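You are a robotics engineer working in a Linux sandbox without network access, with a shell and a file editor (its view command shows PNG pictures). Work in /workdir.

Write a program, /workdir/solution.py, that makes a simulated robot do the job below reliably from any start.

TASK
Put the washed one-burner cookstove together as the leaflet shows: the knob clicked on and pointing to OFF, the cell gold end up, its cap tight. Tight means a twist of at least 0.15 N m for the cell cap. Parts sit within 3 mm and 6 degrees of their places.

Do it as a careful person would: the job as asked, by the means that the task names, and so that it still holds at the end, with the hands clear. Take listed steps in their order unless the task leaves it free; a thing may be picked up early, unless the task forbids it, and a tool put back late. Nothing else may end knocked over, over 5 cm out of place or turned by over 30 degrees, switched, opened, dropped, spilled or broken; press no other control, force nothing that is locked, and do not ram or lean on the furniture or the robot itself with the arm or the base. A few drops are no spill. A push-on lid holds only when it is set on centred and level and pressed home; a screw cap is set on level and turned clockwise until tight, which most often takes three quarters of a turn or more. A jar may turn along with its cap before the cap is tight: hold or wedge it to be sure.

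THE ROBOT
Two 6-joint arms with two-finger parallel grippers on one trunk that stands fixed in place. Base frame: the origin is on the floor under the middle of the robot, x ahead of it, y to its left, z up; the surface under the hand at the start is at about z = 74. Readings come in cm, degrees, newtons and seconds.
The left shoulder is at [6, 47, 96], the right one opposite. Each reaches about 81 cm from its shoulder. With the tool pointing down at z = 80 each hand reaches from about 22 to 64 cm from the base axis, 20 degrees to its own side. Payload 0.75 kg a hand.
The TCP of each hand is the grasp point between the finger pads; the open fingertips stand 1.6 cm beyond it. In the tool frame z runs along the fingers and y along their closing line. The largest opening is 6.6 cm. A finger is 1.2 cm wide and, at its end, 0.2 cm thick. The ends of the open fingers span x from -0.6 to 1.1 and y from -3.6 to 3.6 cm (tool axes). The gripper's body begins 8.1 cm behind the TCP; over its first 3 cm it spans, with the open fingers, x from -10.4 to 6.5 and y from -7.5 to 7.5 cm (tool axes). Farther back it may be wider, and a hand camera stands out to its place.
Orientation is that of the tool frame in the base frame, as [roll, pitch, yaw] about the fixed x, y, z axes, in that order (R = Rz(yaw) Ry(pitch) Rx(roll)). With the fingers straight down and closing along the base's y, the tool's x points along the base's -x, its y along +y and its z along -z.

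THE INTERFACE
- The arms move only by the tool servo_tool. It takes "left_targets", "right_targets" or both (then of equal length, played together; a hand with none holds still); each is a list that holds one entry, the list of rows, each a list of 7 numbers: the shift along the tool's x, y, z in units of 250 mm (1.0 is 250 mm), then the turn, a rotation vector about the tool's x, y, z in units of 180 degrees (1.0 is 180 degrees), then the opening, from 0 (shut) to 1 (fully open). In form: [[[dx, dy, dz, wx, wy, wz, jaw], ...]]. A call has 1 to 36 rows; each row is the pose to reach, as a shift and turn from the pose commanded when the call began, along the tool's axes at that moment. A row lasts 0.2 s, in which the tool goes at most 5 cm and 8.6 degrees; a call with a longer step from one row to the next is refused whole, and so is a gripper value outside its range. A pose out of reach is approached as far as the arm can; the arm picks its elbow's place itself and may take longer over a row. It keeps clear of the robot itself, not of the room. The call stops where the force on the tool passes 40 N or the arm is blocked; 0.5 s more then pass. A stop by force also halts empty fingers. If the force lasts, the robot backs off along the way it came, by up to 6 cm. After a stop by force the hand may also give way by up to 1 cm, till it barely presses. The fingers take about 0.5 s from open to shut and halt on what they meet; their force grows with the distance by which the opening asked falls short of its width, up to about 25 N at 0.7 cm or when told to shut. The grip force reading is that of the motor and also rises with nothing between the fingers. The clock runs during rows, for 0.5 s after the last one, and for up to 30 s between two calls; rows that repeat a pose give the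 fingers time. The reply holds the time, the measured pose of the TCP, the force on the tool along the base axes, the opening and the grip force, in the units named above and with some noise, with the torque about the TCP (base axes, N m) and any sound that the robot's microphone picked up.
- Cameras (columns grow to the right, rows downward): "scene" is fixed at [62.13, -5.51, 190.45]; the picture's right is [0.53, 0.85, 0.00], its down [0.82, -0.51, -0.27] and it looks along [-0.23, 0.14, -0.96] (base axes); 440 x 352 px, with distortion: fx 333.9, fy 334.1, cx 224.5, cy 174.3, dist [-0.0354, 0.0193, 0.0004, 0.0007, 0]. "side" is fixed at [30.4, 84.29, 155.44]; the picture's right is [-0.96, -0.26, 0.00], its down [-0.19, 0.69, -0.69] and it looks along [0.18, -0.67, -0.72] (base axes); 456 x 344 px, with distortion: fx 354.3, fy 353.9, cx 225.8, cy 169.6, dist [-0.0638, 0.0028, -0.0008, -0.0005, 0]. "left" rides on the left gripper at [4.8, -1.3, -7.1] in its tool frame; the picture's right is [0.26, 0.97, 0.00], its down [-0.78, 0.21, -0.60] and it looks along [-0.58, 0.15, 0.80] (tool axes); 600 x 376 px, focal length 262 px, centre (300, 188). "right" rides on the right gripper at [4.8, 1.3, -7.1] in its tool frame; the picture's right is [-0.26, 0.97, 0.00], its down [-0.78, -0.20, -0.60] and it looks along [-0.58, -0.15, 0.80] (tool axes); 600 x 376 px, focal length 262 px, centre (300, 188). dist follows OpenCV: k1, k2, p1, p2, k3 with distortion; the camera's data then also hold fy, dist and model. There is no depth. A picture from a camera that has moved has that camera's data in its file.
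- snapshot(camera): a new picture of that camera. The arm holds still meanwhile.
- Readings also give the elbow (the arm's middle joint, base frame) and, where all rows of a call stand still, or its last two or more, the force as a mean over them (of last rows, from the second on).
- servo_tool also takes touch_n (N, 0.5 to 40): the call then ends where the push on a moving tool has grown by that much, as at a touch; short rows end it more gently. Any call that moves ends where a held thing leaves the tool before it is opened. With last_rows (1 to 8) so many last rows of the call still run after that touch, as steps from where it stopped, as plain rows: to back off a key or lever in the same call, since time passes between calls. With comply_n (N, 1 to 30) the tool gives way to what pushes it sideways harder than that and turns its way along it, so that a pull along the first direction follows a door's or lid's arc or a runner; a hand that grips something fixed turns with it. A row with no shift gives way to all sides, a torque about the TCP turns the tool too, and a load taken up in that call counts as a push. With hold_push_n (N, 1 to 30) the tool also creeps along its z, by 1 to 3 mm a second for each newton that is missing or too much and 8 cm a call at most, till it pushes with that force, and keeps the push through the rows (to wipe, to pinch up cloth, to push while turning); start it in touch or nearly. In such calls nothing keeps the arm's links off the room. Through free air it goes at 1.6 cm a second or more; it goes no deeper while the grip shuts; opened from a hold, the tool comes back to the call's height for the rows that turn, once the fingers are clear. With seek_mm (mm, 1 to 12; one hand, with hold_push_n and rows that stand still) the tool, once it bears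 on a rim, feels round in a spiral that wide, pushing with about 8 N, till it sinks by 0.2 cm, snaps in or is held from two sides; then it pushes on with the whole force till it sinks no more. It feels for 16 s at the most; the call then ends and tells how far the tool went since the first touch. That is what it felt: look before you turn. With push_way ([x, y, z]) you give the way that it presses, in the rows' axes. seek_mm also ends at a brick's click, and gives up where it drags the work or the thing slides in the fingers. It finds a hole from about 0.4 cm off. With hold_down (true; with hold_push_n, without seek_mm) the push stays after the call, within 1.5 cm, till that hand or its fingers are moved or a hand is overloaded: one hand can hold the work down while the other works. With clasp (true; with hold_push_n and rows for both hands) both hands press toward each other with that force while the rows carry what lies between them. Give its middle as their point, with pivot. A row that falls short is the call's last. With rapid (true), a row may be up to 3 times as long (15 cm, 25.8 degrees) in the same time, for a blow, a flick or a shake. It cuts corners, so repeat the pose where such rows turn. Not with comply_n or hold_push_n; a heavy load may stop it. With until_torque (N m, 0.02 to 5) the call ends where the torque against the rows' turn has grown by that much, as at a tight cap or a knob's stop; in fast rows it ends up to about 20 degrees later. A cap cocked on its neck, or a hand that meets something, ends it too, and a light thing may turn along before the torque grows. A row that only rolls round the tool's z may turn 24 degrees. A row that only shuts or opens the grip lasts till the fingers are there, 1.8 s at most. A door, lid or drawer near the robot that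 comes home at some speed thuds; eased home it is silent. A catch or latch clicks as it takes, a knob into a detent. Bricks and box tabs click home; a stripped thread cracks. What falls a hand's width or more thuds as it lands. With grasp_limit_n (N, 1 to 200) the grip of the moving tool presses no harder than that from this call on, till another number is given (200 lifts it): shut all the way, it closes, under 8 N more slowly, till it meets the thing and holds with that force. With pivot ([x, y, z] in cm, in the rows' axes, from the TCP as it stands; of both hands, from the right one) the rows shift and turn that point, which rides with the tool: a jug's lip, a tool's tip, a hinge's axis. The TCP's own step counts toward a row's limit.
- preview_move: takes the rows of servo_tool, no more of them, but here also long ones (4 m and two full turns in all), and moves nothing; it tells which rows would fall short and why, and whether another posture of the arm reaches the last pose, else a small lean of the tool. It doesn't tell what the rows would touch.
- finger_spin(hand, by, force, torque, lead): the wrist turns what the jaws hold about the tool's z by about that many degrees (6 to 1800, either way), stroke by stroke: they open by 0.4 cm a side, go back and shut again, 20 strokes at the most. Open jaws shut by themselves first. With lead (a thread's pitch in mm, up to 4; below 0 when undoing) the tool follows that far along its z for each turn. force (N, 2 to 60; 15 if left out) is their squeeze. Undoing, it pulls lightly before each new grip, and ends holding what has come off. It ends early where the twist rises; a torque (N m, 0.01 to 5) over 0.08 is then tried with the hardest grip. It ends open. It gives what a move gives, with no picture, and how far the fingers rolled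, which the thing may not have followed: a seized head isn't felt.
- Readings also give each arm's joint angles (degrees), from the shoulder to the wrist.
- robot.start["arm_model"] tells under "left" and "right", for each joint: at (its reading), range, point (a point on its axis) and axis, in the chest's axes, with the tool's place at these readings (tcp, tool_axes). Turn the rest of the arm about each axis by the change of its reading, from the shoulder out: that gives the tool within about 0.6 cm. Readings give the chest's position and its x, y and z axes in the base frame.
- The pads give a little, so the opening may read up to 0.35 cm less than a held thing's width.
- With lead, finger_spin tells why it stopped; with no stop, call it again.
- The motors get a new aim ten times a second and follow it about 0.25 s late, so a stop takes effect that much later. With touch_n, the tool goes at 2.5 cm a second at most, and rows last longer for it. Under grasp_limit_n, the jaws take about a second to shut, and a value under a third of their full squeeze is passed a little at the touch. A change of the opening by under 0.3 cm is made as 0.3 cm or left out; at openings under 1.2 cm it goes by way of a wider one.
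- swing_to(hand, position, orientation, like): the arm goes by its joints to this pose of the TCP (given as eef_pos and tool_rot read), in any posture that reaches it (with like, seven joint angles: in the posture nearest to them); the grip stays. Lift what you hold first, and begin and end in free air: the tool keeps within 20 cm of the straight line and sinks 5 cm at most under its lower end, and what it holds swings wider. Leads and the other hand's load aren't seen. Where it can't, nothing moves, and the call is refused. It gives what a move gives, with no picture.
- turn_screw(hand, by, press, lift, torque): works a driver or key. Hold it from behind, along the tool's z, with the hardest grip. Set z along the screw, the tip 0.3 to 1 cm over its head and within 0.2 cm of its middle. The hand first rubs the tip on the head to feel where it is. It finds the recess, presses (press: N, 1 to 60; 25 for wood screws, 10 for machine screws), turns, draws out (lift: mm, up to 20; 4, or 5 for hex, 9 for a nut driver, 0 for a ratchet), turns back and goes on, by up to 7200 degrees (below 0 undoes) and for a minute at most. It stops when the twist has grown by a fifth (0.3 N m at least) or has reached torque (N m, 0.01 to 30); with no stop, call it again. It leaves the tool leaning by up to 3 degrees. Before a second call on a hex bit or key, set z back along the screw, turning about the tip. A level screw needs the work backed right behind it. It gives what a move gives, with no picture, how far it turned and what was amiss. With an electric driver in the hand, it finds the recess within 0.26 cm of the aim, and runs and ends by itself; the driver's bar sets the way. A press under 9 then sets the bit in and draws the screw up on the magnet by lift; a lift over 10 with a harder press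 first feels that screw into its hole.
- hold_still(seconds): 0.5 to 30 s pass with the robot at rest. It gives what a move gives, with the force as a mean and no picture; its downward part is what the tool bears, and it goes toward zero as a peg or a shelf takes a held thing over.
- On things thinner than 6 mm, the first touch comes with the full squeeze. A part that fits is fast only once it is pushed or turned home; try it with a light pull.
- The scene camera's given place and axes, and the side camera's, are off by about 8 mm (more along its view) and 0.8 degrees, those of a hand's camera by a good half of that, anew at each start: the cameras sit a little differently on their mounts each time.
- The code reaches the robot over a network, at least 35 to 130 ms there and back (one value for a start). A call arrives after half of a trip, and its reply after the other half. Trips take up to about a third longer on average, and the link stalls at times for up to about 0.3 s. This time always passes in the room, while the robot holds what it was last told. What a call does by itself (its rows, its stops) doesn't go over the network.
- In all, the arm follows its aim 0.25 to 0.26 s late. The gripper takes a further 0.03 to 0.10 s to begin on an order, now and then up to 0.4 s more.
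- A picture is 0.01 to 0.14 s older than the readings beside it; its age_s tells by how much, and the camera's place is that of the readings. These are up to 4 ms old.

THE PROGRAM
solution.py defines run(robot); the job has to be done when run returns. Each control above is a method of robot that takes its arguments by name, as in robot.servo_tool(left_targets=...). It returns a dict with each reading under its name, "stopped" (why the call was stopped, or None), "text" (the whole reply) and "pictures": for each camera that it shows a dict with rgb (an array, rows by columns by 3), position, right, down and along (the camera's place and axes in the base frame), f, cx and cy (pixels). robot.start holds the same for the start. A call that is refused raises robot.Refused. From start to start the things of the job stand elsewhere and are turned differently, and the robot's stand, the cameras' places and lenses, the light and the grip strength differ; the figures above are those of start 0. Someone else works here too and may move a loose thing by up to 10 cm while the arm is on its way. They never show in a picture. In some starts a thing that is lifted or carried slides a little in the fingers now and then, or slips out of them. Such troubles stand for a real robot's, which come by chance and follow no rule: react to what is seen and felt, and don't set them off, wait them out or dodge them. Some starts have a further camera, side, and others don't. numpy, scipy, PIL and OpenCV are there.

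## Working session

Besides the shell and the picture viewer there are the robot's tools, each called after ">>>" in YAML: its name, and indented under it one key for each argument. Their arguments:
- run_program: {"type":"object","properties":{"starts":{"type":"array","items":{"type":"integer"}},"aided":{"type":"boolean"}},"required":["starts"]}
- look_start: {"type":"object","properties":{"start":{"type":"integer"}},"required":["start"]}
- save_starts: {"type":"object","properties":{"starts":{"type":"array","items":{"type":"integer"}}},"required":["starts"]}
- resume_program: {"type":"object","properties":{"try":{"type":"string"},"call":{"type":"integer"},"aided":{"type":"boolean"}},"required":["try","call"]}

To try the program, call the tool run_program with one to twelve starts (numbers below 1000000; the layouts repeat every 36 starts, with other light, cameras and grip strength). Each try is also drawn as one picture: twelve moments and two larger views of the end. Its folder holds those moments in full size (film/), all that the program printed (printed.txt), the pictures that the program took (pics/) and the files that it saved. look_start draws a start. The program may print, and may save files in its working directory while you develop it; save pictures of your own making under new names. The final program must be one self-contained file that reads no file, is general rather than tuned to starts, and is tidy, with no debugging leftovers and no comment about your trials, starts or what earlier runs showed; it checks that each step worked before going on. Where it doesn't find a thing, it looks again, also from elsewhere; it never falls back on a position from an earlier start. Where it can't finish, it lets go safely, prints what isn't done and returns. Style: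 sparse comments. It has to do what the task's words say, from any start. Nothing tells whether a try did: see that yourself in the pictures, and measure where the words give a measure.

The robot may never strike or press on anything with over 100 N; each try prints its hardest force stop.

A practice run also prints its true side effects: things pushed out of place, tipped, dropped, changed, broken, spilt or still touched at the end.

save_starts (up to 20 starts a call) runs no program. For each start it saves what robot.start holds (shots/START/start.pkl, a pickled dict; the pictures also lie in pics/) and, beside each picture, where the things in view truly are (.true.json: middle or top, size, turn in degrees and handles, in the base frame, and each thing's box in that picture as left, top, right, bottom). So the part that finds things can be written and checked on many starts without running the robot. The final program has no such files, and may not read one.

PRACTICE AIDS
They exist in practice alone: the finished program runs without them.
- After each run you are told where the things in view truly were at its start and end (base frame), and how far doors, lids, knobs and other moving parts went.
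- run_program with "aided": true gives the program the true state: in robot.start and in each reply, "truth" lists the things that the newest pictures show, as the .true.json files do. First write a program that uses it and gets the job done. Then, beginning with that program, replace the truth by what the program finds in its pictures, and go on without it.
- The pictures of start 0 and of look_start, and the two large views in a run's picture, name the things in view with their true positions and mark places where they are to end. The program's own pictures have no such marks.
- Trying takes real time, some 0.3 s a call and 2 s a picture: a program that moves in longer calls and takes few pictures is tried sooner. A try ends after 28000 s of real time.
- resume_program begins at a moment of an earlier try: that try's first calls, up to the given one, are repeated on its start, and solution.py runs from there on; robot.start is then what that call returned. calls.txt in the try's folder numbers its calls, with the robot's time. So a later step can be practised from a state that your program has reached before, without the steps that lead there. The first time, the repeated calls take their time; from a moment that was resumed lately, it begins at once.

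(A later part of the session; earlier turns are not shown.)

```bash
cd /workdir && cat src/a_geometry.py src/b_models.py
```

```text
"""Puts the one-burner cookstove together. Lengths are in cm, angles in degrees unless a name says otherwise."""
import itertools

import cv2
import numpy as np
from scipy.spatial import ConvexHull
from scipy.spatial.transform import Rotation

# ---------------------------------------------------------------- poses

X, Y, Z = np.eye(3)


def unit(v):
    return v / (np.linalg.norm(v, axis=-1, keepdims=True) + 1e-12)


def turn(axis, degrees):
    return cv2.Rodrigues(np.radians(degrees) * np.asarray(axis, float))[0]


def turn_vector(R):
    return Rotation.from_matrix(R).as_rotvec(degrees=True)


def angle(a, b):
    return np.degrees(np.arctan2(np.linalg.norm(np.cross(a, b)), np.dot(a, b)))


def turn_onto(a, b):
    axis = np.cross(a, b)
    return turn(unit(axis) if np.linalg.norm(axis) > 1e-9 else X, angle(a, b))


def heading(v):
    return np.degrees(np.arctan2(v[1], v[0]))


def wrap(degrees, period=360):
    return (degrees + period / 2) % period - period / 2


def pose(p=(0, 0, 0), R=np.eye(3)):
    T = np.eye(4)
    T[:3, :3], T[:3, 3] = R, p
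    return T


def inv(T):
    return np.linalg.inv(T)


def carry(T, points):
    return np.asarray(points, float) @ T[:3, :3].T + T[:3, 3]


def nudged(T, step):
    """T shifted by step[:3] and turned about its own origin by step[3:], both in the outer axes."""
    return pose(T[:3, 3] + step[:3], turn(step[3:], 1) @ T[:3, :3])


def offset(T, base):
    return np.r_[T[:3, 3] - base[:3, 3], turn_vector(T[:3, :3] @ base[:3, :3].T)]


def turned_about(T, point, R):
    return pose(point - R @ point, R) @ T


def raised(T, height):
    return pose(height * Z) @ T


# ---------------------------------------------------------------- solids

class Lathe:
    """A solid of revolution about a vertical axis; the profile is a closed polygon of (radius, height)."""

    def __init__(self, material, profile, at=(0, 0), marked=True):
        self.material, self.marked = material, marked
        self.at = np.array([*at, 0.])
        self.a = np.array(profile, float)
        self.d = np.roll(self.a, -1, 0) - self.a
        low, high = self.a[:, 1].min(), self.a[:, 1].max()
        self.middle = self.at + Z * (low + high) / 2
        self.bound = np.hypot(self.a[:, 0].max(), (high - low) / 2)
        self.corners = np.vstack([self.circle(r, z, 24)[0] for r, z in self.a])

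    def circle(self, r, z, count):
        t = (np.arange(count) + .5) * 2 * np.pi / count
        out = np.c_[np.cos(t), np.sin(t), 0 * t]
        return self.at + r * out + z * Z, np.cross(Z, out)

    def distance(self, points):
        p = points - self.at
        r, z = np.hypot(p[:, :1], p[:, 1:2]) - self.a[:, 0], p[:, 2:] - self.a[:, 1]
        dr, dz = self.d.T
        t = np.clip((r * dr + z * dz) / (dr * dr + dz * dz), 0, 1)
        gap = np.hypot(r - t * dr, z - t * dz)[:, 2 * self.a[:, 0] + dr > 0].min(1)
        crossings = ((z < 0) != (z < dz)) & ((r * dz < z * dr) == (dz > 0))
        return np.where(crossings.sum(1) % 2, -gap, gap)

    def hit(self, eye, rays):
        o = eye - self.at
        A, B, C = (rays[:, :2] ** 2).sum(1)[:, None], (rays[:, :2] @ o[:2])[:, None], o[:2] @ o[:2]
        (r0, z0), (dr, dz), rise = self.a.T, self.d.T, rays[:, 2:]
        flat = np.abs(dz) < 1e-6
        with np.errstate(all='ignore'):
            slope = dr / np.where(flat, 1, dz)
            r, g = r0 + slope * (o[2] - z0), slope * rise
            a, b = A - g * g, B - r * g
            root = np.sqrt(b * b - a * (C - r * r))
            best = np.full(len(rays), np.inf)
            for t in ((-b - root) / a, (-b + root) / a):
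                t = np.where(flat, (z0 - o[2]) / rise, t)
                along = np.where(flat, (np.sqrt(A * t * t + 2 * B * t + C) - r0) / dr, (o[2] + t * rise - z0) / dz)
                best = np.minimum(best, np.where((along >= 0) & (along <= 1) & (t > 0), t, np.inf).min(1))
        return best

    def edges(self, eye, pitch):
        spacing = pitch * np.linalg.norm(eye - self.middle)
        found = [self.circle(r, z, int(np.clip(6.3 * r / spacing, 10, 140))) for r, z in self.a if r > 0]
        o = eye - self.at
        for (r, z), (dr, dz) in zip(self.a, self.d):
            if abs(dz) < 1e-6 or r + dr / 2 <= 0:
                continue
            cosine = (r + dr / dz * (o[2] - z)) / (np.hypot(o[0], o[1]) + 1e-9)
            if abs(cosine) < 1:
                for t in np.arctan2(o[1], o[0]) + np.arccos(cosine) * np.array([-1, 1]):
                    out = np.array([np.cos(t), np.sin(t), 0])
                    found.append(dotted(self.at + r * out + z * Z, dr * out + dz * Z, eye, pitch))
        return found


class Hull:
    """A convex solid given by its corners."""

    def __init__(self, material, corners, marked=True):
        self.material, self.marked = material, marked
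        self.corners = np.array(corners, float)
        self.middle = self.corners.mean(0)
        self.bound = np.linalg.norm(self.corners - self.middle, axis=1).max()
        hull = ConvexHull(self.corners)
        self.planes = np.unique(hull.equations.round(7), axis=0)
        self.lines = [self.corners[np.delete(hull.simplices[i], k)]
                      for i, beside in enumerate(hull.neighbors) for k, j in enumerate(beside)
                      if i < j and hull.equations[i, :3] @ hull.equations[j, :3] < .97]

    def distance(self, points):
        return (points @ self.planes[:, :3].T + self.planes[:, 3]).max(1)

    def hit(self, eye, rays):
        closing = rays @ self.planes[:, :3].T + 1e-12
        t = -(self.planes[:, :3] @ eye + self.planes[:, 3]) / closing
        enter, leave = np.where(closing < 0, t, 0).max(1), np.where(closing > 0, t, np.inf).min(1)
        return np.where((enter < leave) & (enter > 0), enter, np.inf)

    def edges(self, eye, pitch):
        return [dotted(a, b - a, eye, pitch) for a, b in self.lines]


def dotted(start, span, eye, pitch):
    """Points and tangents along a line, about pitch radians apart as seen from the eye."""
    way = unit(span)
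    foot = start + way * ((eye - start) @ way)
    away = np.linalg.norm(eye - foot)
    first, last = (np.arctan2((p - foot) @ way, away) for p in (start, start + span))
    count = int(np.clip(round((last - first) / pitch), 1, 110))
    t = first + (np.arange(count)[:, None] + .5) / count * (last - first)
    return foot + away * np.tan(t) * way, np.tile(way, (count, 1))


def block(material, xs, ys, zs, yaw=0, marked=True):
    return Hull(material, np.array(list(itertools.product(xs, ys, zs))) @ turn(Z, yaw).T, marked)


def tube(material, inner, outer, low, high, **more):
    return Lathe(material, [(inner, low), (outer, low), (outer, high), (inner, high)], **more)


class Body:
    """A rigid thing: its solids and its pose."""

    def __init__(self, name, solids, T=None):
        self.name, self.solids, self.T = name, solids, T
        self.corners = np.vstack([s.corners for s in solids])

    def distance(self, points, within=3.):
        local, gap = carry(inv(self.T), points), np.full(len(points), within)
        for solid in self.solids:
            near = np.linalg.norm(local - solid.middle, axis=1) < solid.bound + within
            if near.any():
                gap[near] = np.minimum(gap[near], solid.distance(local[near]))
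        return gap


def cast(bodies, eye, rays):
    """For each ray: the distance to, the material of and the number of the first body that it meets."""
    depth, material, owner = np.full(len(rays), np.inf), np.zeros(len(rays), int), np.full(len(rays), -1)
    for k, body in enumerate(bodies):
        o, d = carry(inv(body.T), eye), rays @ body.T[:3, :3]
        for solid in body.solids:
            to = solid.middle - o
            near = np.flatnonzero(to @ to - np.maximum(d @ to, 0) ** 2 < solid.bound ** 2)
            if len(near):
                t = solid.hit(o, d[near])
                first = t < depth[near]
                near = near[first]
                depth[near], material[near], owner[near] = t[first], solid.material, k
    return depth, material, owner


# ---------------------------------------------------------------- what things look like

OTHER, DARK, STEEL, MIRROR, WOOD, STAIN, BENCH, BRASS, RED, BLUE, WHITE = range(11)
TONE, SPREAD = np.hsplit(np.array([
    (4.85, .02, .06, .55, .060, .080),
    (4.0, .02, .04, .38, .035, .045),
    (5.0, .025, .055, .25, .015, .022),
    (4.7, .08, .13, .35, .040, .050),
    (4.9, .09, .145, .25, .020, .025),
    (4.45, .135, .185, .35, .025, .030),
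    (4.75, -.015, .055, .28, .012, .018),
    (4.7, .11, .29, .35, .035, .055),
    (4.6, .40, .23, .30, .080, .050),
    (4.4, -.06, -.20, .40, .050, .090),
    (5.45, .01, .03, .15, .015, .025)]), 2)

BENCH_Z, BOARD_THICKNESS, STOVE_HEIGHT = 74., 1.2, 7.
WELL, SPINDLE = (-14, -7.5), (-14, 6.5)
OFF = -90
SNAP_DEPTH, THREAD_PITCH = .2, .3

# The stove's origin is on its top under the burner, the board's in the middle of its top, a part's under its middle.
STOVE = [
    block(STEEL, (-18, 10), (-12.5, 12.5), (-.02, 0)),
    block(MIRROR, (-18, 10), (-12.5, 12.5), (-6, -.02), marked=False),
    block(BRASS, (5.5, 7.5), (-15, -12.5), (-4, -2.5), marked=False),
    Lathe(DARK, [(0, 0), (1.68, 0), (1.68, 1.07), (1.555, 1.37), (1.34, 1.37), (1.2, .01), (0, .01)]),
    Lathe(DARK, [(0, 0), (1.64, 0), (1.64, .97), (1.58, 1.17), (1.35, .97), (1.35, .01), (0, .01)], WELL),
    Lathe(BRASS, [(0, 0), (.94, 0), (.94, .34), (.79, .79), (.29, .79), (.29, 2.15), (.22, 2.35), (0, 2.35)], SPINDLE),
    Hull(RED, [(SPINDLE[0] + x, SPINDLE[1] - y, z) for x, y in ((0, 2.79), (.85, 3.7), (-.85, 3.7)) for z in (0, .02)]),
    *(block(STEEL, (7.5, 8), (-.4, .4), (0, .9), yaw, marked=False) for yaw in range(45, 360, 90))]
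STOVE_ON_BOARD = pose((5.15, 0, STOVE_HEIGHT))
BOARD = [
    block(WOOD, (-16.5, 16.5), (-41, 41), (-BOARD_THICKNESS, 0)),
    tube(STAIN, 1.37, 2.2, 0, 2.2, at=(-11, 19.5)),
    tube(STAIN, 1.2, 2., 0, .6, at=(-11, 36.5)),
    tube(WOOD, 0, 1.5, 0, .65, at=(-6.5, -20), marked=False)]
WORKBENCH = [block(BENCH, (-22, 55), (-54, 100), (-6, -BOARD_THICKNESS), marked=False)]
LEAFLET = [Hull(OTHER, [(x, y, z) for x, z in ((21, -1.2), (30, 27), (46, -1.2)) for y in (-24, 24)], marked=False)]
ROBOT_STAND = [block(OTHER, (-20, 18), (-62, 62), (76, 85), marked=False)]


class Part(Body):
    """A loose part, with its seat on the stove, how deep it goes into that, and where the fingers take it."""

    def __init__(self, name, solids, patch, seat, depth, width, tips, period=0, yaw=0):
        super().__init__(name, solids)
        self.seat, self.depth, self.lift = pose(seat, turn(Z, yaw)), depth, min(depth, 2.2) + 1
        self.width, self.tips, self.period = width, tips, period
        self.material, self.patch = solids[0].material, patch
        self.radius, self.height = np.hypot(*self.corners[:, :2].T).max(), self.corners[:, 2].max()
        self.fitted = False

    def middle(self):
        return carry(self.T, Z * self.height / 2)


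def parts_in_order():
    prongs = [block(DARK, radii, (-.27, .27), heights, yaw) for yaw in range(0, 360, 90)
              for radii, heights in (((8.32, 8.86), (.63, 5.32)), ((3.66, 8.86), (5.32, 6.95)))]
    return [
        Part('drip dish', [Lathe(STEEL, [(1.82, 0), (6.2, 0), (7.28, 1.72), (6.97, 1.72), (6.05, .15), (1.82, .15)])],
             patch=(2.2, 6.5, .8), seat=(0, 0, 0), depth=1.4, width=.25, tips=.7),
        Part('mixing tube', [Lathe(DARK, [(.8, 0), (1.2, 0), (1.2, 3.35), (2.9, 4.6), (2.9, 5.8), (2.46, 5.8),
                                          (2.46, 5.04), (.8, 4.35)])],
             patch=(0, 2.4, 4.6), seat=(0, 0, -2.2), depth=3.55, width=5.8, tips=4.5),
        Part('brass ring', [Lathe(BRASS, [(1.1, 0), (2.2, 0), (2.2, .6), (2.89, .6), (2.9, 1.56), (2.6, 1.95),
                                          (1.2, 1.95)])],
             patch=(1.2, 2.6, 1.3), seat=(0, 0, 2.98), depth=.6, width=5.8, tips=.75),
        Part('burner top', [Lathe(DARK, [(0, 0), (.95, 0), (.95, .77), (2, .77), (2, 1.67), (0, 1.9)])],
             patch=(0, 1.7, 1.2), seat=(0, 0, 4.13), depth=.75, width=4., tips=.85),
        Part('pan support', [tube(DARK, 8.22, 8.78, 0, .63), *prongs],
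             patch=(8.25, 8.75, .4), seat=(0, 0, 0), depth=.9, width=.54, tips=5.2, period=90),
        Part('collar', [tube(RED, 1.02, 2.39, 0, .92)],
             patch=(1.1, 2.2, 1), seat=(*SPINDLE, 0), depth=.8, width=4.8, tips=.2),
        Part('knob', [tube(DARK, 0, 1.9, 0, 1), block(DARK, (-1.86, 1.86), (-.57, .57), (1, 2.82)),
                      block(WHITE, (.09, 1.73), (-.22, .22), (2.82, 2.84))],
             patch=(0, 1.6, 1.2), seat=(*SPINDLE, 1.1), depth=1.25, width=1.25, tips=1.15, period=360, yaw=OFF),
        Part('cell', [tube(BLUE, 0, 1.29, 0, 3.67), tube(BRASS, 0, 1.29, 3.67, 4.78), tube(MIRROR, 0, .4, 4.78, 5)],
             patch=(0, 1.2, 1.6), seat=(*WELL, -2.8), depth=4, width=2.6, tips=3.75),
        Part('cap', [Lathe(DARK, [(0, 0), (2.01, 0), (2.01, 1.9), (1.8, 2.36), (0, 2.36)])],
             patch=(0, 1.7, 1.3), seat=(*WELL, .8), depth=1.4, width=4., tips=.6)]


def finger(side):
    """One finger, with its pad at the origin."""
    def hull(sections, **more):
        return Hull(DARK, [(x, side * y, z) for z, xs, ys in sections for x in xs for y in ys], **more)
    return [hull([(1.585, (-.176, .818), (.004, .171)), (-4.5, (-2.342, 2.037), (.595, 2.844))]),
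            hull([(-3.4, (-1.9, 1.85), (.5, 2.3)), (-5, (-2.6, 3.3), (.6, 3)), (-6.5, (-2.6, 3.3), (.6, 3))],
                 marked=False)]


FINGERS = {side: finger(side) for side in (1, -1)}
TIP = np.array([.32, 0, 1.585])
OPENING = 6.6
```

```bash
cd /workdir && cat src/c_vision.py
```

```text
# ---------------------------------------------------------------- fitting outlines to pictures

def tones(rgb):
    """Log brightness, redness and yellowness."""
    r, g, b = np.moveaxis(rgb, -1, 0)
    total = r + g + b + 30
    return np.stack([np.log(total / 3), (r - g) / total, ((r + g) / 2 - b) / total], -1)


def camera_pose(picture):
    u, _, vt = np.linalg.svd(np.stack([picture[k] for k in ('right', 'down', 'along')], 1))
    return pose(picture['position'], u @ vt)


class View:
    """A picture without distortion, with its camera's pose and the fingers that ride with that camera."""

    def __init__(self, picture):
        rgb = np.ascontiguousarray(picture['rgb'], np.uint8)
        self.f, self.centre = picture['f'], np.array([picture['cx'], picture['cy']]) - .5
        if picture.get('dist') is not None:
            lens, plain = (np.array([[self.f, 0, self.centre[0]], [0, fy, self.centre[1]], [0, 0, 1]])
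                           for fy in (picture['fy'], self.f))
            rgb = cv2.undistort(rgb, lens, np.array(picture['dist'], float), None, plain)
        self.rgb = cv2.GaussianBlur(rgb.astype(np.float32), (0, 0), .6)
        self.size = np.array(rgb.shape[1::-1])
        self.T = camera_pose(picture)
        self.riders = []

    def project(self, points):
        p = carry(inv(self.T), points)
        return self.centre + self.f * p[..., :2] / np.maximum(p[..., 2:], 1e-3)

    def rays(self, pixels):
        return unit(np.c_[(pixels - self.centre) / self.f, np.ones(len(pixels))]) @ self.T[:3, :3].T

    def shows(self, pixels, margin=3):
        return ((pixels > margin) & (pixels < self.size - 1 - margin)).all(-1)

    def colours(self, pixels):
        grid = np.clip(pixels, -9, 9999).astype(np.float32)
        return cv2.remap(self.rgb, grid[..., 0], grid[..., 1], cv2.INTER_CUBIC, borderMode=cv2.BORDER_REPLICATE).clip(0)

    def fingers(self):
        return [Body(b.name, b.solids, self.T @ b.T) for b in self.riders]


class Outline:
    """The edges of a body that a view should show, as points with the materials on either side."""

    def __init__(self, view, body, scene, creases=False):
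        self.view, self.body = view, body
        eye = view.T[:3, 3]
        local_eye = carry(inv(body.T), eye)
        found = [e for s in body.solids if s.marked for e in s.edges(local_eye, 2.5 / view.f)]
        self.points, self.tangents = (np.vstack(column) for column in zip(*found))
        self.keep(view.shows(self.pixels()[0]))
        pixels, normals = self.pixels()
        bodies = [body] + [b for b in scene if b is not body] + view.fingers()
        depth, material, owner = (a.reshape(4, -1) for a in cast(
            bodies, eye, view.rays(np.vstack([pixels + s * normals for s in (-.15, .15, -1.8, 1.8)]))))
        behind = depth[:2] - np.linalg.norm(carry(body.T, self.points) - eye, axis=1)
        slack = .1 + depth[:2].min(0) / view.f * 2
        seen = (behind > -slack).all(0) & ((behind < 3 * slack) & (owner[:2] == 0)).any(0)
        seen &= (material[:2] == material[2:]).all(0)
        contrast = TONE[material[1]] - TONE[material[0]]
        direction = contrast / (SPREAD[material[0]] ** 2 + SPREAD[material[1]] ** 2)
        clarity = (direction * contrast).sum(1)
        self.crease = (material[0] == material[1]) & creases & (owner < len(bodies) - len(view.riders)).all(0)
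        self.direction = direction / (clarity[:, None] + 1e-9)
        self.keep(seen & ((clarity > 1.2) | self.crease), 'direction', 'crease')
        self.normals, self.least = self.pixels()[1], .5 * creases

    def keep(self, chosen, *more):
        for name in ('points', 'tangents', *more):
            setattr(self, name, getattr(self, name)[chosen])

    def pixels(self):
        a, b = (self.view.project(carry(self.body.T, self.points + s * self.tangents)) for s in (0, .01))
        return a, unit(b - a)[:, ::-1] * (1, -1)

    def search(self, reach):
        """Notes the likeliest few edges of the picture across each point."""
        pixels, self.normals = self.pixels()
        if not len(pixels):
            self.found = self.strength = np.zeros((0, 3))
            return
        steps = np.arange(-np.ceil(reach) - 2, np.ceil(reach) + 2.1, .5)
        rgb = self.view.colours(pixels[:, None] + steps[:, None] * self.normals[:, None])
        slope = np.linalg.norm(rgb[:, 2:] - rgb[:, :-2], axis=2)
        before, here, after = slope[:, 2:-4], slope[:, 3:-3], slope[:, 4:-2]
        tone = (tones(rgb) * self.direction[:, None]).sum(2)
        likeness = np.where(self.crease[:, None], .5, np.clip(1.8 * (tone[:, 8:] - tone[:, :-8]) - .2, self.least, 1))
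        strength = likeness * here ** 2 / (here ** 2 + 40) * ((here >= before) & (here > after))
        where = steps[4:-4] + .25 * np.clip((after - before) / (2 * here - before - after + 1e-6), -1, 1)
        best = np.argsort(-strength * (1 + here / 200), axis=1)[:, :3]
        self.strength = np.take_along_axis(strength, best, 1)
        self.found = np.take_along_axis(where, best, 1) + (pixels * self.normals).sum(1)[:, None]

    def misses(self, scale):
        """How far each point lies from its edge (pixels), and how much that edge is trusted."""
        miss = self.found - (self.view.project(carry(self.body.T, self.points)) * self.normals).sum(1)[:, None]
        trust = self.strength / (1 + (miss / scale) ** 2) ** 2
        rows, best = np.arange(len(miss)), trust.argmax(1)
        return miss[rows, best], trust[rows, best]

    def slopes(self, about):
        """How the points' pixels move across their edges as the body shifts, and turns about a point."""
        world = carry(self.body.T, self.points)
        p = carry(inv(self.view.T), world)
        g = np.c_[self.normals, -(self.normals * p[:, :2]).sum(1) / p[:, 2]] * self.view.f / p[:, 2:]
        g = g @ self.view.T[:3, :3].T
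        return np.c_[g, np.radians(np.cross(world - about, g))]

    def agreement(self):
        """The marks that the points earn for lying on edges of the right kind, and the most they could."""
        self.search(2)
        weight = np.where(self.crease, .6, 1)
        return self.misses(2.)[1] @ weight, np.where(self.crease, .4, 1) @ weight


class Free:
    """A view's or body's pose that a fit may change, with what is known of it beforehand."""

    def __init__(self, thing, doubt):
        self.thing, self.prior, self.doubt, self.knowledge = thing, thing.T, doubt, np.linalg.inv(doubt)


def give(shift, twist, axes=np.eye(3), lever=np.zeros(3)):
    """The covariance of a pose that may be off by so much along and about axes that lie a lever's length away."""
    spread = np.block([[axes, np.radians(np.cross(axes.T, lever)).T], [np.zeros((3, 3)), axes]])
    return spread @ np.diag(np.r_[np.ones(3) * shift, np.ones(3) * twist] ** 2) @ spread.T


def fit(pairs, frees, scene, reaches):
    """Moves the free poses till the outlines of the (view, body) pairs lie on the pictures' edges."""
    for reach in reaches:
        outlines = [Outline(v, b, scene, reach <= 3 and isinstance(b, Part)) for v, b in pairs]
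        for outline in outlines:
            outline.search(reach)
        for scale in np.geomspace(reach, max(reach / 3, .9), 5):
            H, pull = np.zeros((6 * len(frees),) * 2), np.zeros(6 * len(frees))
            for k, free in enumerate(frees):
                part = slice(6 * k, 6 * k + 6)
                H[part, part], pull[part] = free.knowledge, -free.knowledge @ offset(free.thing.T, free.prior)
            for outline in outlines:
                if len(outline.points):
                    miss, trust = outline.misses(scale)
                    signs = [(f.thing is outline.body) - (f.thing is outline.view) for f in frees]
                    J = np.hstack([s * outline.slopes(f.thing.T[:3, 3]) if s else np.zeros((len(miss), 6))
                                   for s, f in zip(signs, frees)])
                    weighted = J.T * trust / scale ** 2
                    H, pull = H + weighted @ J, pull + weighted @ miss
            spread = np.linalg.inv(H)
            for k, (free, step) in enumerate(zip(frees, (spread @ pull).reshape(-1, 6))):
                free.thing.T = nudged(free.thing.T, step)
                free.doubt = spread[6 * k:6 * k + 6, 6 * k:6 * k + 6]
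    return outlines


def agreement(outlines):
    earned, most = np.sum([outline.agreement() for outline in outlines], axis=0)
    return earned / (most + 5)


def best_fit(starts, doubt, thing, pairs, scene, reaches):
    """Fits one pose from several starts and keeps the best; gives its agreement and what the fit knows of it."""
    trials, prior = [], thing.T
    for start in starts:
        thing.T = prior
        free = Free(thing, doubt)
        thing.T = start
        trials.append((agreement(fit(pairs, [free], scene, reaches)), thing.T, free))
    quality, thing.T, free = max(trials, key=lambda trial: trial[0])
    return quality, free
```

```bash
cd /workdir && cat src/d_arm.py
```

```text
# ---------------------------------------------------------------- the arms

UPPER_ARM, ELBOW_SET, FOREARM, HAND = 30.585, 11.225, 30., 19.97
LOWEST = np.array([-120, -95, 24, -130, 13, -168])
HIGHEST = np.array([120, 67, 168, 130, 121, 168])
WANDER = np.array([.15, .2, .25, .35, .35, .4])
DOWN = np.diag([-1., 1, -1])


class Setback(Exception):
    """A step went wrong in a way that a fresh look and another try may mend."""


class Arm:
    """One arm. A posture is its six joint angles as read; a pose is that of the TCP where it truly is."""

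    def __init__(self, robot, name):
        self.robot, self.name = robot, name
        self.side = 1 if name == 'left' else -1
        self.shoulder = np.add(robot.start['chest position'], robot.start['arm_model'][name]['point'][1]).round(1)
        # What the readings are off by: a shift, a turn of the tool, lasting joint offsets and passing ones.
        self.error = np.zeros(18)
        self.doubt = np.diag(np.r_[1.5, 1.5, .6, 2.5, 2.5, 2.5, 1, 1, 1.5, 2, 2, 2, WANDER] ** 2)
        self.friction = np.array([[-.15, -.3, -.2, -.15, -.3, -.25], [.15, .5, .35, .2, .25, .2]])
        self.jaw, self.load, self.grip, self.q = OPENING, None, None, None
        self.out_of_step, self.heard_snap = True, False
        self.note(robot.start)
        self.ordered, self.mount = self.read, self.find_mount()

    def note(self, reply):
        self.reply = reply
        self.read = pose(self.reading('eef_pos'), Rotation.from_euler('xyz', self.reading('tool_rot'), True).as_matrix())
        self.width = self.reading('gripper_width')
        self.heard_snap |= any(sound in str(reply.get('heard')) for sound in ('snap', 'click'))
        before, self.q = self.q, self.joints(self.read)
        if before is not None:
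            kept = np.exp(-.1 - np.abs(self.q - before).max() / 40)
            fade = np.r_[np.ones(12), np.full(6, kept)]
            self.error *= fade
            self.doubt = self.doubt * np.outer(fade, fade) + np.diag(np.r_[np.zeros(12), WANDER ** 2 * (1 - kept ** 2)])
        self.carry_load()

    def carry_load(self):
        if self.load:
            self.load.T = self.pose() @ self.grip

    def reading(self, what):
        return np.array(self.reply[f'{self.name}_{what}'], float)

    def forward(self, q):
        base = turn(Z, q[0])
        forearm = base @ turn(Y, q[1] + q[2])
        R = forearm @ turn(Z, q[3]) @ turn(Y, q[4]) @ turn(Z, q[5])
        upper = base @ turn(Y, q[1] + ELBOW_SET)
        return pose(self.shoulder + UPPER_ARM * upper[:, 2] + FOREARM * forearm[:, 2] + HAND * R[:, 2], R)

    def joints(self, T):
        wrist = T[:3, 3] - HAND * T[:3, 2] - self.shoulder
        span, slope, waist = np.linalg.norm(wrist), heading((wrist[2], np.hypot(*wrist[:2]))), heading(wrist)
        up, down = (np.degrees(np.arccos(np.clip((a * a + span * span - b * b) / (2 * a * span), -1, 1)))
                    for a, b in ((UPPER_ARM, FOREARM), (FOREARM, UPPER_ARM)))
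        W = (turn(Z, waist) @ turn(Y, slope + down)).T @ T[:3, :3]
        return np.array([waist, slope - up - ELBOW_SET, up + down + ELBOW_SET, heading(W[:, 2]),
                         heading((W[2, 2], np.hypot(*W[:2, 2]))), heading((-W[2, 0], W[2, 1]))])

    def pose(self, q=None, error=None):
        q, error = self.q if q is None else q, self.error if error is None else error
        return pose(error[:3]) @ self.forward(q + error[6:12] + error[12:]) @ pose(R=turn(error[3:6], 1))

    def posture(self, T):
        error = self.error
        return self.joints(pose(-error[:3]) @ T @ pose(R=turn(error[3:6], -1))) - error[6:12] - error[12:]

    def camera_slopes(self):
        here = self.pose() @ self.mount
        return np.stack([offset(self.pose(error=self.error + .01 * e) @ self.mount, here) / .01 for e in np.eye(18)], 1)

    def camera_doubt(self):
        J = self.camera_slopes()
        return J @ self.doubt @ J.T + give(.02, .06)

    def learn(self, camera):
        """Takes in where a fit has found this arm's camera to be."""
        gain = self.doubt @ self.camera_slopes().T @ camera.knowledge
        self.doubt = self.doubt - gain @ (self.camera_doubt() - camera.doubt) @ gain.T
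        for _ in range(2):
            self.error = self.error + gain @ offset(camera.thing.T, self.pose() @ self.mount)
        self.carry_load()

    def fingers(self, T):
        return [Body('finger', FINGERS[side], T @ pose(Y * side * self.width / 2)) for side in FINGERS]

    def find_mount(self):
        """How the camera sits on the hand, from where it sees the fingers."""
        view, fingers = View(self.robot.start['pictures'][self.name]), self.fingers(pose())
        view.T = pose((4.8, -1.27 * self.side, -7.1), (inv(self.read) @ view.T)[:3, :3])
        best_fit([pose(shift) @ view.T for shift in (0 * Z, .8 * Z, -.8 * Z, .5 * X, -.5 * X)], give((.35, .3, .5), .3),
                 view, [(view, f) for f in fingers], fingers, (28, 20, 12, 6, 3, 2, 2))
        return view.T

    def view(self, picture=None):
        view = View(picture or self.robot.snapshot(camera=self.name)['pictures'][self.name])
        view.T, view.riders = self.pose() @ self.mount, self.fingers(inv(self.mount))
        return view

    def reaches(self, T, spare=0):
        q = self.posture(T)
        return (q > LOWEST + spare).all() and (q < HIGHEST - spare).all()

    def holds(self, part):
        return self.jaw == 0 and max(part.width - .5, .08) < self.width < part.width + .35

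    def send(self, orders, **options):
        for first in range(0, len(orders), 36):
            steps = [inv(self.ordered) @ T for T in orders[first:first + 36]]
            rows = [[*(T[:3, 3] / 25).tolist(), *(turn_vector(T[:3, :3]) / 180).tolist(), float(self.jaw / OPENING)]
                    for T in steps]
            self.note(self.robot.servo_tool(**{f'{self.name}_targets': [rows]}, **options))
            self.ordered = orders[first + len(rows) - 1]
            if self.reply['stopped']:
                self.ordered, self.out_of_step = self.read, True
                raise Setback(self.reply['stopped'])

    def drag(self, q, rising):
        """How far each joint's order has to run ahead of it, against its friction and the arm's weight."""
        upper, forearm = np.sin(np.radians([q[1] + ELBOW_SET, q[1] + q[2]]))
        weight = np.array([0, upper + .45 * forearm, .36 * forearm, 0, 0, 0])
        return np.where(rising, self.friction[1] - .65 * weight, self.friction[0] - 1.95 * weight)

    def follow(self, postures, **options):
        lead, last, orders = self.joints(self.ordered) - self.q, self.q, []
        for q in postures:
            moving = np.abs(q - last) > .03
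            wanted = np.where(moving, self.drag(q, q > last), lead)
            lead = lead + np.clip(wanted - lead, -1.2, 1.2)
            last = np.where(moving, q, last)
            orders.append(self.forward(q + lead))
        self.send(orders, **options)

    def sweep(self, *postures, pace=1.):
        """Goes by the joints through these postures, easing in and out."""
        knots = np.array([self.q, *postures])
        fine = np.vstack([np.linspace(a, b, 8, endpoint=False) for a, b in zip(knots, knots[1:])] + [knots[-1]])
        poses = [self.forward(q) for q in fine]
        steps = np.array([offset(b, a) for a, b in zip(poses, poses[1:])])
        rows = np.r_[0, np.cumsum(np.max([np.linalg.norm(steps[:, :3], axis=1) / 3.6, np.linalg.norm(steps[:, 3:], axis=1) / 6.5,
                                          np.abs(np.diff(fine, axis=0)).max(1) / 10], axis=0))] / pace
        speed = np.convolve(np.ones(int(rows[-1]) + 1), np.ones(3))
        at = np.cumsum(speed) / speed.sum() * rows[-1]
        self.follow(np.stack([np.interp(at, rows, column) for column in fine.T], 1))

    def glide(self, T, step=.5):
        """Goes straight, at about step cm a row, and ends slowly."""
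        start, first = self.pose(), self.q
        way = offset(T, start)
        rows = int(max(np.linalg.norm(way[:3]), np.linalg.norm(way[3:]) / 4) / step) + 1
        speed = np.convolve(np.ones(rows), (2, 2, 1))
        self.follow([self.posture(nudged(start, way * s)) for s in np.cumsum(speed) / speed.sum()])
        rising = self.q > first
        surprise = self.joints(self.ordered) - self.q - self.drag(self.q, rising)
        self.friction[rising.astype(int), range(6)] += np.clip(surprise, -.6, .6) * .4 * (abs(self.q - first) > .3)

    def trim(self, point, goal, within):
        """Brings a point that rides with the tool to its goal; the last bit is left to the wrist, which sticks least."""
        for _ in range(6):
            here = carry(self.pose(), point)
            miss = goal - here
            if abs(miss[2]) > .2 or np.hypot(*miss[:2]) > .35:
                self.glide(pose(miss) @ self.pose())
            elif np.hypot(*miss[:2]) > within:
                wrist = np.eye(6)[3:5]
                slopes = np.stack([carry(self.pose(self.q + w), point) - here for w in wrist], 1)[:2]
                change = np.linalg.solve(slopes.T @ slopes + .005 * np.eye(2), slopes.T @ miss[:2]) @ wrist
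                order = self.joints(self.ordered)
                slack = self.q + self.drag(self.q, change > 0) - order
                change += slack * (slack * change > 0) * (abs(change) > .1)
                self.send([self.forward(order + s * change) for s in (.4, .7, .9)])
            else:
                return

    def lower(self, goal):
        """Lowers the load toward a pose till it bears on something; gives how high over that pose it stays."""
        height, stalls = self.load.T[2, 3] - goal[2, 3], 0
        while stalls < (2 if height > .3 else 1) and height > -.6:
            step = np.clip(height + .3, .5, .7) + .2 * stalls
            self.glide(raised(goal, height - step) @ inv(self.grip), step=.25)
            before, height = height, self.load.T[2, 3] - goal[2, 3]
            stalls = stalls + 1 if before - height < step - .35 else 0
        self.relax()
        return height

    def press(self, depth):
        """Lowers the ordered pose, whether or not the hand can follow: about 10 N for each cm."""
        self.send([raised(self.ordered, -depth * s) for s in (1 / 3, 2 / 3, 1)])

    def relax(self):
        """Orders the pose in which the hand stays where it is and pushes nothing."""
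        order, rest = self.joints(self.ordered), self.q + (self.drag(self.q, True) + self.drag(self.q, False)) / 2
        self.send([self.forward(q) for q in np.linspace(order, rest, 4)[1:]])

    def twist(self, centre, degrees):
        """Turns clockwise about a vertical axis, bearing down lightly; gives the torque that is left then (N m)."""
        start = self.pose()
        self.follow([self.posture(raised(turned_about(start, centre, turn(Z, -degrees * s)), -.2 * s))
                     for s in np.linspace(0, 1, int(abs(degrees) / 7) + 2)[1:]])
        return -self.reading('moment') @ self.read[:3, 2]

    def set_jaw(self, width, **options):
        self.jaw = min(width, OPENING)
        self.send([self.ordered] * 3, **options)

    def fall_in_step(self):
        """After a stop the ordered pose is only roughly known; a swing on the spot sets it anew."""
        if self.out_of_step:
            try:
                T = self.read
                self.note(self.robot.swing_to(hand=self.name, position=self.reading('eef_pos').tolist(),
                                              orientation=self.reading('tool_rot').tolist(),
                                              like=self.reading('joint angles').tolist()))
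                self.ordered, self.out_of_step = T, bool(self.reply['stopped'])
            except self.robot.Refused:
                pass
```

```bash
cd /workdir && cat src/e_scene.py
```

```text
# ---------------------------------------------------------------- finding things

SEEN = .38
CELL = .5
GRID = np.stack(np.meshgrid(np.arange(10, 90, CELL), np.arange(-70, 78, CELL), indexing='ij'), -1)
KERNEL = np.stack(np.meshgrid(*[np.arange(-50, 50.1, CELL)] * 2, indexing='ij'), -1)


class Survey:
    """A view's likeness to each material, and how far it sees before something known is in the way."""

    def __init__(self, view, bodies):
        self.view = view
        pixels = np.stack(np.meshgrid(*(np.arange(0, n, 2.) for n in view.size)), -1)
        depth, material, owner = (a.reshape(pixels.shape[:2]) for a in cast(
            view.fingers() + bodies, view.T[:3, 3], view.rays(pixels.reshape(-1, 2))))
        blind = (owner >= 0) & (owner < len(view.riders)) | (material == OTHER) & bool(bodies)
        self.depth = np.where(cv2.dilate(blind.astype(np.uint8), np.ones((3, 3))), 0, depth)
        tone, plain = tones(view.rgb), np.isin(material, (WOOD, BENCH, STEEL))
        if plain.sum() > 500:
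            tone -= np.median(tone[::2, ::2][plain] - TONE[material[plain]], axis=0)
        else:
            tone -= np.median(tone[tone[..., 0] > np.percentile(tone[..., 0], 35)], axis=0) - TONE[OTHER]
        odds = {m: (1 + (((tone - TONE[m]) / SPREAD[m]) ** 2).sum(-1) / 10) ** -8 / SPREAD[m].prod()
                for m in (DARK, STEEL, WOOD, STAIN, BENCH, BRASS, RED, BLUE)}
        total = sum(odds.values())
        self.likeness = {m: (chance / total).astype(np.float32) for m, chance in odds.items()}

    def sample(self, points, material):
        pixels, away = self.view.project(points), np.linalg.norm(points - self.view.T[:3, 3], axis=-1)
        column, row = np.moveaxis(np.clip(pixels + .5, 0, self.view.size - 1).astype(int), -1, 0)
        weight = self.view.shows(pixels) * (self.depth[row // 2, column // 2] > away - .3) * 30 / np.maximum(away, 20)
        return self.likeness[material][row, column] * weight, weight


def shares(surveys, material, heights, *masks):
    """For each mask laid on each place of the grid, the share of it that looks like the material."""
    points = np.dstack([GRID, np.broadcast_to(heights, GRID.shape[:2])])
    like, seen = np.sum([s.sample(points, material) for s in surveys], axis=0)
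    return [cv2.filter2D(like, -1, mask / mask.sum(), borderType=cv2.BORDER_CONSTANT)
            / (cv2.filter2D(seen, -1, mask / mask.sum(), borderType=cv2.BORDER_CONSTANT) + .08) for mask in masks]


def peaks(score, count, least):
    score = score.copy()
    for _ in range(count):
        at = np.unravel_index(score.argmax(), score.shape)
        if score[at] < least:
            return
        yield at
        score[np.linalg.norm(GRID - GRID[at], axis=-1) < 3] = 0


class Scene:
    """Where everything is thought to be."""

    def __init__(self):
        self.board, self.stove = Body('board', BOARD), Body('stove', STOVE)
        self.bench, self.leaflet = Body('bench', WORKBENCH), Body('leaflet', LEAFLET)
        self.stand = Body('stand', ROBOT_STAND, pose())
        self.parts = parts_in_order()

    def bodies(self, *without):
        return [b for b in (self.board, self.stove, self.bench, self.leaflet, self.stand, *self.parts)
                if b.T is not None and b not in without]

    def set_board(self, T):
        self.board.T = self.bench.T = self.leaflet.T = T
        self.stove.T = T @ STOVE_ON_BOARD

    def find_board(self, views):
        surveys, top, best = [Survey(view, []) for view in views], BENCH_Z + BOARD_THICKNESS, (0, None)
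        for yaw in range(-20, 21, 4):
            x, y = np.moveaxis(KERNEL @ turn(Z, yaw)[:2, :2], -1, 0)
            outside = np.maximum(abs(x) - 16.5, abs(y) - 41)
            stove = np.maximum(abs(x - 1) - 14, abs(y) - 12.5)
            inner, outer = shares(surveys, WOOD, top, (abs(outside + 3) < 3) & (stove > 4), abs(outside - 2) < 2)
            steel, beside = shares(surveys, STEEL, top + STOVE_HEIGHT, stove < 0, abs(stove - 1.5) < 1.5)
            score = inner - outer + (steel - beside) / 2
            for at in peaks(score, 1, max(best[0], .5)):
                best = score[at], pose((*GRID[at], top), turn(Z, yaw))
        if best[0]:
            self.set_board(best[1])
            for reaches in ((5,), (3, 2)):
                fit([(view, self.board) for view in views if not view.riders],
                    [Free(self.board, give((1, 1, .001), (.001, .001, 3)))], self.bodies(), reaches)
                self.set_board(self.board.T)
        return best[0] > 0

    def take_bearings(self, arm, view):
        """The first fit of a hand's camera, which may be far off what its arm reads."""
        starts = [nudged(arm.pose(), np.r_[0, 0, 0, 4 * axis]) @ arm.mount for axis in (0 * Z, X, Y, Z, -X, -Y, -Z)]
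        quality, camera = best_fit(starts, arm.camera_doubt(), view, [(view, self.board), (view, self.stove)],
                                   self.bodies(), (24, 16, 8, 4, 2))
        if quality > .45:
            arm.learn(camera)
        return quality > .45

    def seat(self, part):
        return self.stove.T @ part.seat

    def ground(self, places):
        """The height of the stove, board or bench at these places."""
        points = np.concatenate([places, 0 * places[..., :1]], -1)
        x, y, _ = np.moveaxis(carry(inv(self.board.T), points), -1, 0)
        u, v, _ = np.moveaxis(carry(inv(self.stove.T), points), -1, 0)
        return (BENCH_Z + BOARD_THICKNESS * ((abs(x) < 16.5) & (abs(y) < 41))
                + STOVE_HEIGHT * ((abs(u + 4) < 14) & (abs(v) < 12.5)))

    def place_camera(self, arm, view):
        """Fits the view to the stove, the parts on it and the board, and tells how well. The stove may have slid."""
        fitted = [(part, inv(self.stove.T) @ part.T) for part in self.parts if part.fitted]
        pairs = [(view, body) for body in (self.board, self.stove, *(part for part, _ in fitted))]
        doubt, expected, fingers, bodies = arm.camera_doubt(), view.T, view.riders, self.bodies(arm.load)
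        if arm.load:
            view.riders = fingers + [Body('load', arm.load.solids, inv(arm.mount) @ arm.grip)]
        J = np.vstack([Outline(*pair, bodies).slopes(view.T[:3, 3]) for pair in pairs])
        wide = np.clip(3 * np.sqrt(((J @ doubt) * J).sum(1).max(initial=0)), 16, 45)
        trials = []
        for reaches in ((9, 5, 3), (wide, wide / 2, 8, 5, 3)):
            view.T = expected
            trials.append((agreement(fit(pairs, [Free(view, doubt * (1 + 3 * len(trials)))], bodies, reaches)), view.T))
            if trials[-1][0] > .7:
                break
        view.T = expected
        frees = [Free(view, doubt), Free(self.stove, give((.04, .04, .001), (.001, .001, .1)))]
        frees += [Free(part, give(.04, (.4, .4, 2))) for part, _ in fitted]
        view.T = max(trials, key=lambda trial: trial[0])[1]
        quality = agreement(fit(pairs, frees, bodies, (3, 2)))
        if quality > .35:
            arm.learn(frees[0])
        else:
            view.T, self.stove.T = expected, frees[1].prior
        for part, on_stove in fitted:
            part.T = self.stove.T @ on_stove
        view.riders = fingers
        return quality

    def refit(self, part, views, doubt, reaches):
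        """Fits a part to the views; tells how well it agrees with them."""
        return agreement(fit([(view, part) for view in views], [Free(part, doubt)], self.bodies(), reaches))

    def confirm(self, part, view, expected, doubt, wide):
        """Takes a part to be near its expected pose, unless a wider search from where it was does clearly better."""
        trials = []
        for part.T, spread, reaches, favour in ((expected, doubt, (10, 5, 3, 2), .08), (expected, wide, (10, 5, 3, 2), 0),
                                                (part.T, wide, (24, 14, 8, 5, 3, 2), 0)):
            quality = self.refit(part, [view], spread, reaches)
            trials.append((quality + favour, quality, part.T))
        _, quality, part.T = max(trials, key=lambda trial: trial[0])
        return quality

    def place_load(self, arm, view):
        """Finds how a part lies in the fingers, between which it can slide and swivel."""
        part, tool = arm.load, arm.pose()
        lever = part.T[:3, 3] - carry(tool, TIP - .5 * Z)
        quality = self.confirm(part, view, part.T, give(.05, (.4, .8, .4), tool[:3, :3], lever),
                               give((.4, .05, .4), (3, 8, 3), tool[:3, :3], lever))
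        arm.grip = inv(tool) @ part.T
        return quality

    def settle(self, part, view):
        """Fits a loose part, which stands square if it seems to stand nearly so."""
        square = angle(part.T[:3, 2], Z) < 8
        expected = turned_about(part.T, part.middle(), turn_onto(part.T[:3, 2], Z)) if square else part.T
        lever = part.T[:3, 3] - part.middle()
        return self.confirm(part, view, expected, give((.3, .3, .1), (.1, .1, 5) if square else 2, lever=lever),
                            give(.5, 8, lever=lever))

    def check_seat(self, part, view):
        """Finds out whether a part that was put on its seat sits there; tells how well it is seen."""
        seat = self.seat(part)
        spin = heading((inv(seat) @ part.T)[:3, 0])
        quality = self.confirm(part, view, seat @ pose(R=turn(Z, spin)), give((.2, .2, .01), (.05, .05, 3)),
                               give(.4, 25 / part.radius, lever=part.T[:3, 3] - part.middle()))
        off = inv(seat) @ part.T
        shift = carry(off, Z * part.height / 2) - Z * part.height / 2
        part.fitted = (quality > SEEN and np.hypot(*shift[:2]) < .24 and shift[2] < .3 and angle(off[:3, 2], Z) < 5
                       and (not part.period or abs(wrap(heading(off[:3, 0]), part.period)) < 4))
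        if part.fitted:
            part.T = seat @ pose(shift * (1, 1, 0), turn(Z, heading(off[:3, 0])))
        return quality

    def spots(self, part, surveys):
        """The places that have the colour and about the size of a part."""
        r = np.linalg.norm(KERNEL, axis=-1)
        inner, outer, height = part.patch
        like, around = shares(surveys, part.material, self.ground(GRID) + height,
                              (r >= inner) & (r <= outer), abs(r - part.radius - 1.9) < .7)
        return [GRID[at] for at in peaks(like - around, 6, .2)]

    def laid(self, part, place, R):
        low = (part.corners @ R.T)[:, 2].min()
        return pose((*place - R[:2, 2] * part.height / 2, self.ground(place) - low), R)

    def guess(self, part, place, surveys, tilts):
        """The best pose of a part near a place, and how well it agrees with the pictures."""
        point = np.r_[place, self.ground(place) + part.patch[2]] + part.patch[1] * np.array([X, Y, -X, -Y])
        surveys = sorted(surveys, key=lambda s: -s.sample(point, part.material)[1].sum())[:3]
        views, trials = [s.view for s in surveys], []
        for tilt in tilts:
            for way, spin in itertools.product(range(0, 360, 360 if tilt % 180 == 0 else 90 if tilt < 30 else 45),
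                                               np.linspace(0, part.period, 6 if part.period else 1, endpoint=False)):
                part.T = self.laid(part, place, turn(turn(Z, way) @ X, tilt) @ turn(Z, spin))
                trials.append((self.refit(part, views[:2], self.vague(part), (8, 4)), part.T))
        finals = []
        for _, part.T in sorted(trials, key=lambda trial: -trial[0])[:3]:
            finals.append((self.refit(part, views, self.vague(part), (5, 3, 2, 2)), part.T))
        part.T = None
        return max(finals, key=lambda trial: trial[0])

    def vague(self, part):
        return give(1, np.array([50, 50, 120]) / part.radius, lever=part.T[:3, 3] - part.middle())

    def find_parts(self, views, wanted):
        """Looks for the wanted parts in the views, first standing or leaning, then lying in any way."""
        for tilts, enough in (((0,), .7), ((0, 25), .66), ((0, 25, 55, 90, 125, 160, 180), .5)):
            missing = [part for part in wanted if part.T is None]
            if not missing:
                break
            surveys = [Survey(view, self.bodies()) for view in views]
            guesses = [(*self.guess(part, place, surveys, tilts), part)
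                       for part in missing for place in self.spots(part, surveys)]
            self.guesses = getattr(self, 'guesses', []) + [guesses]
            for quality, T, part in sorted(guesses, key=lambda guess: -guess[0]):
                middle = carry(T, Z * part.height / 2)
                taken = any(p.T is not None and p.material == part.material and np.linalg.norm(p.middle() - middle) < 2.5
                            for p in missing)
                if part.T is None and quality > enough and not taken:
                    part.T = T
```

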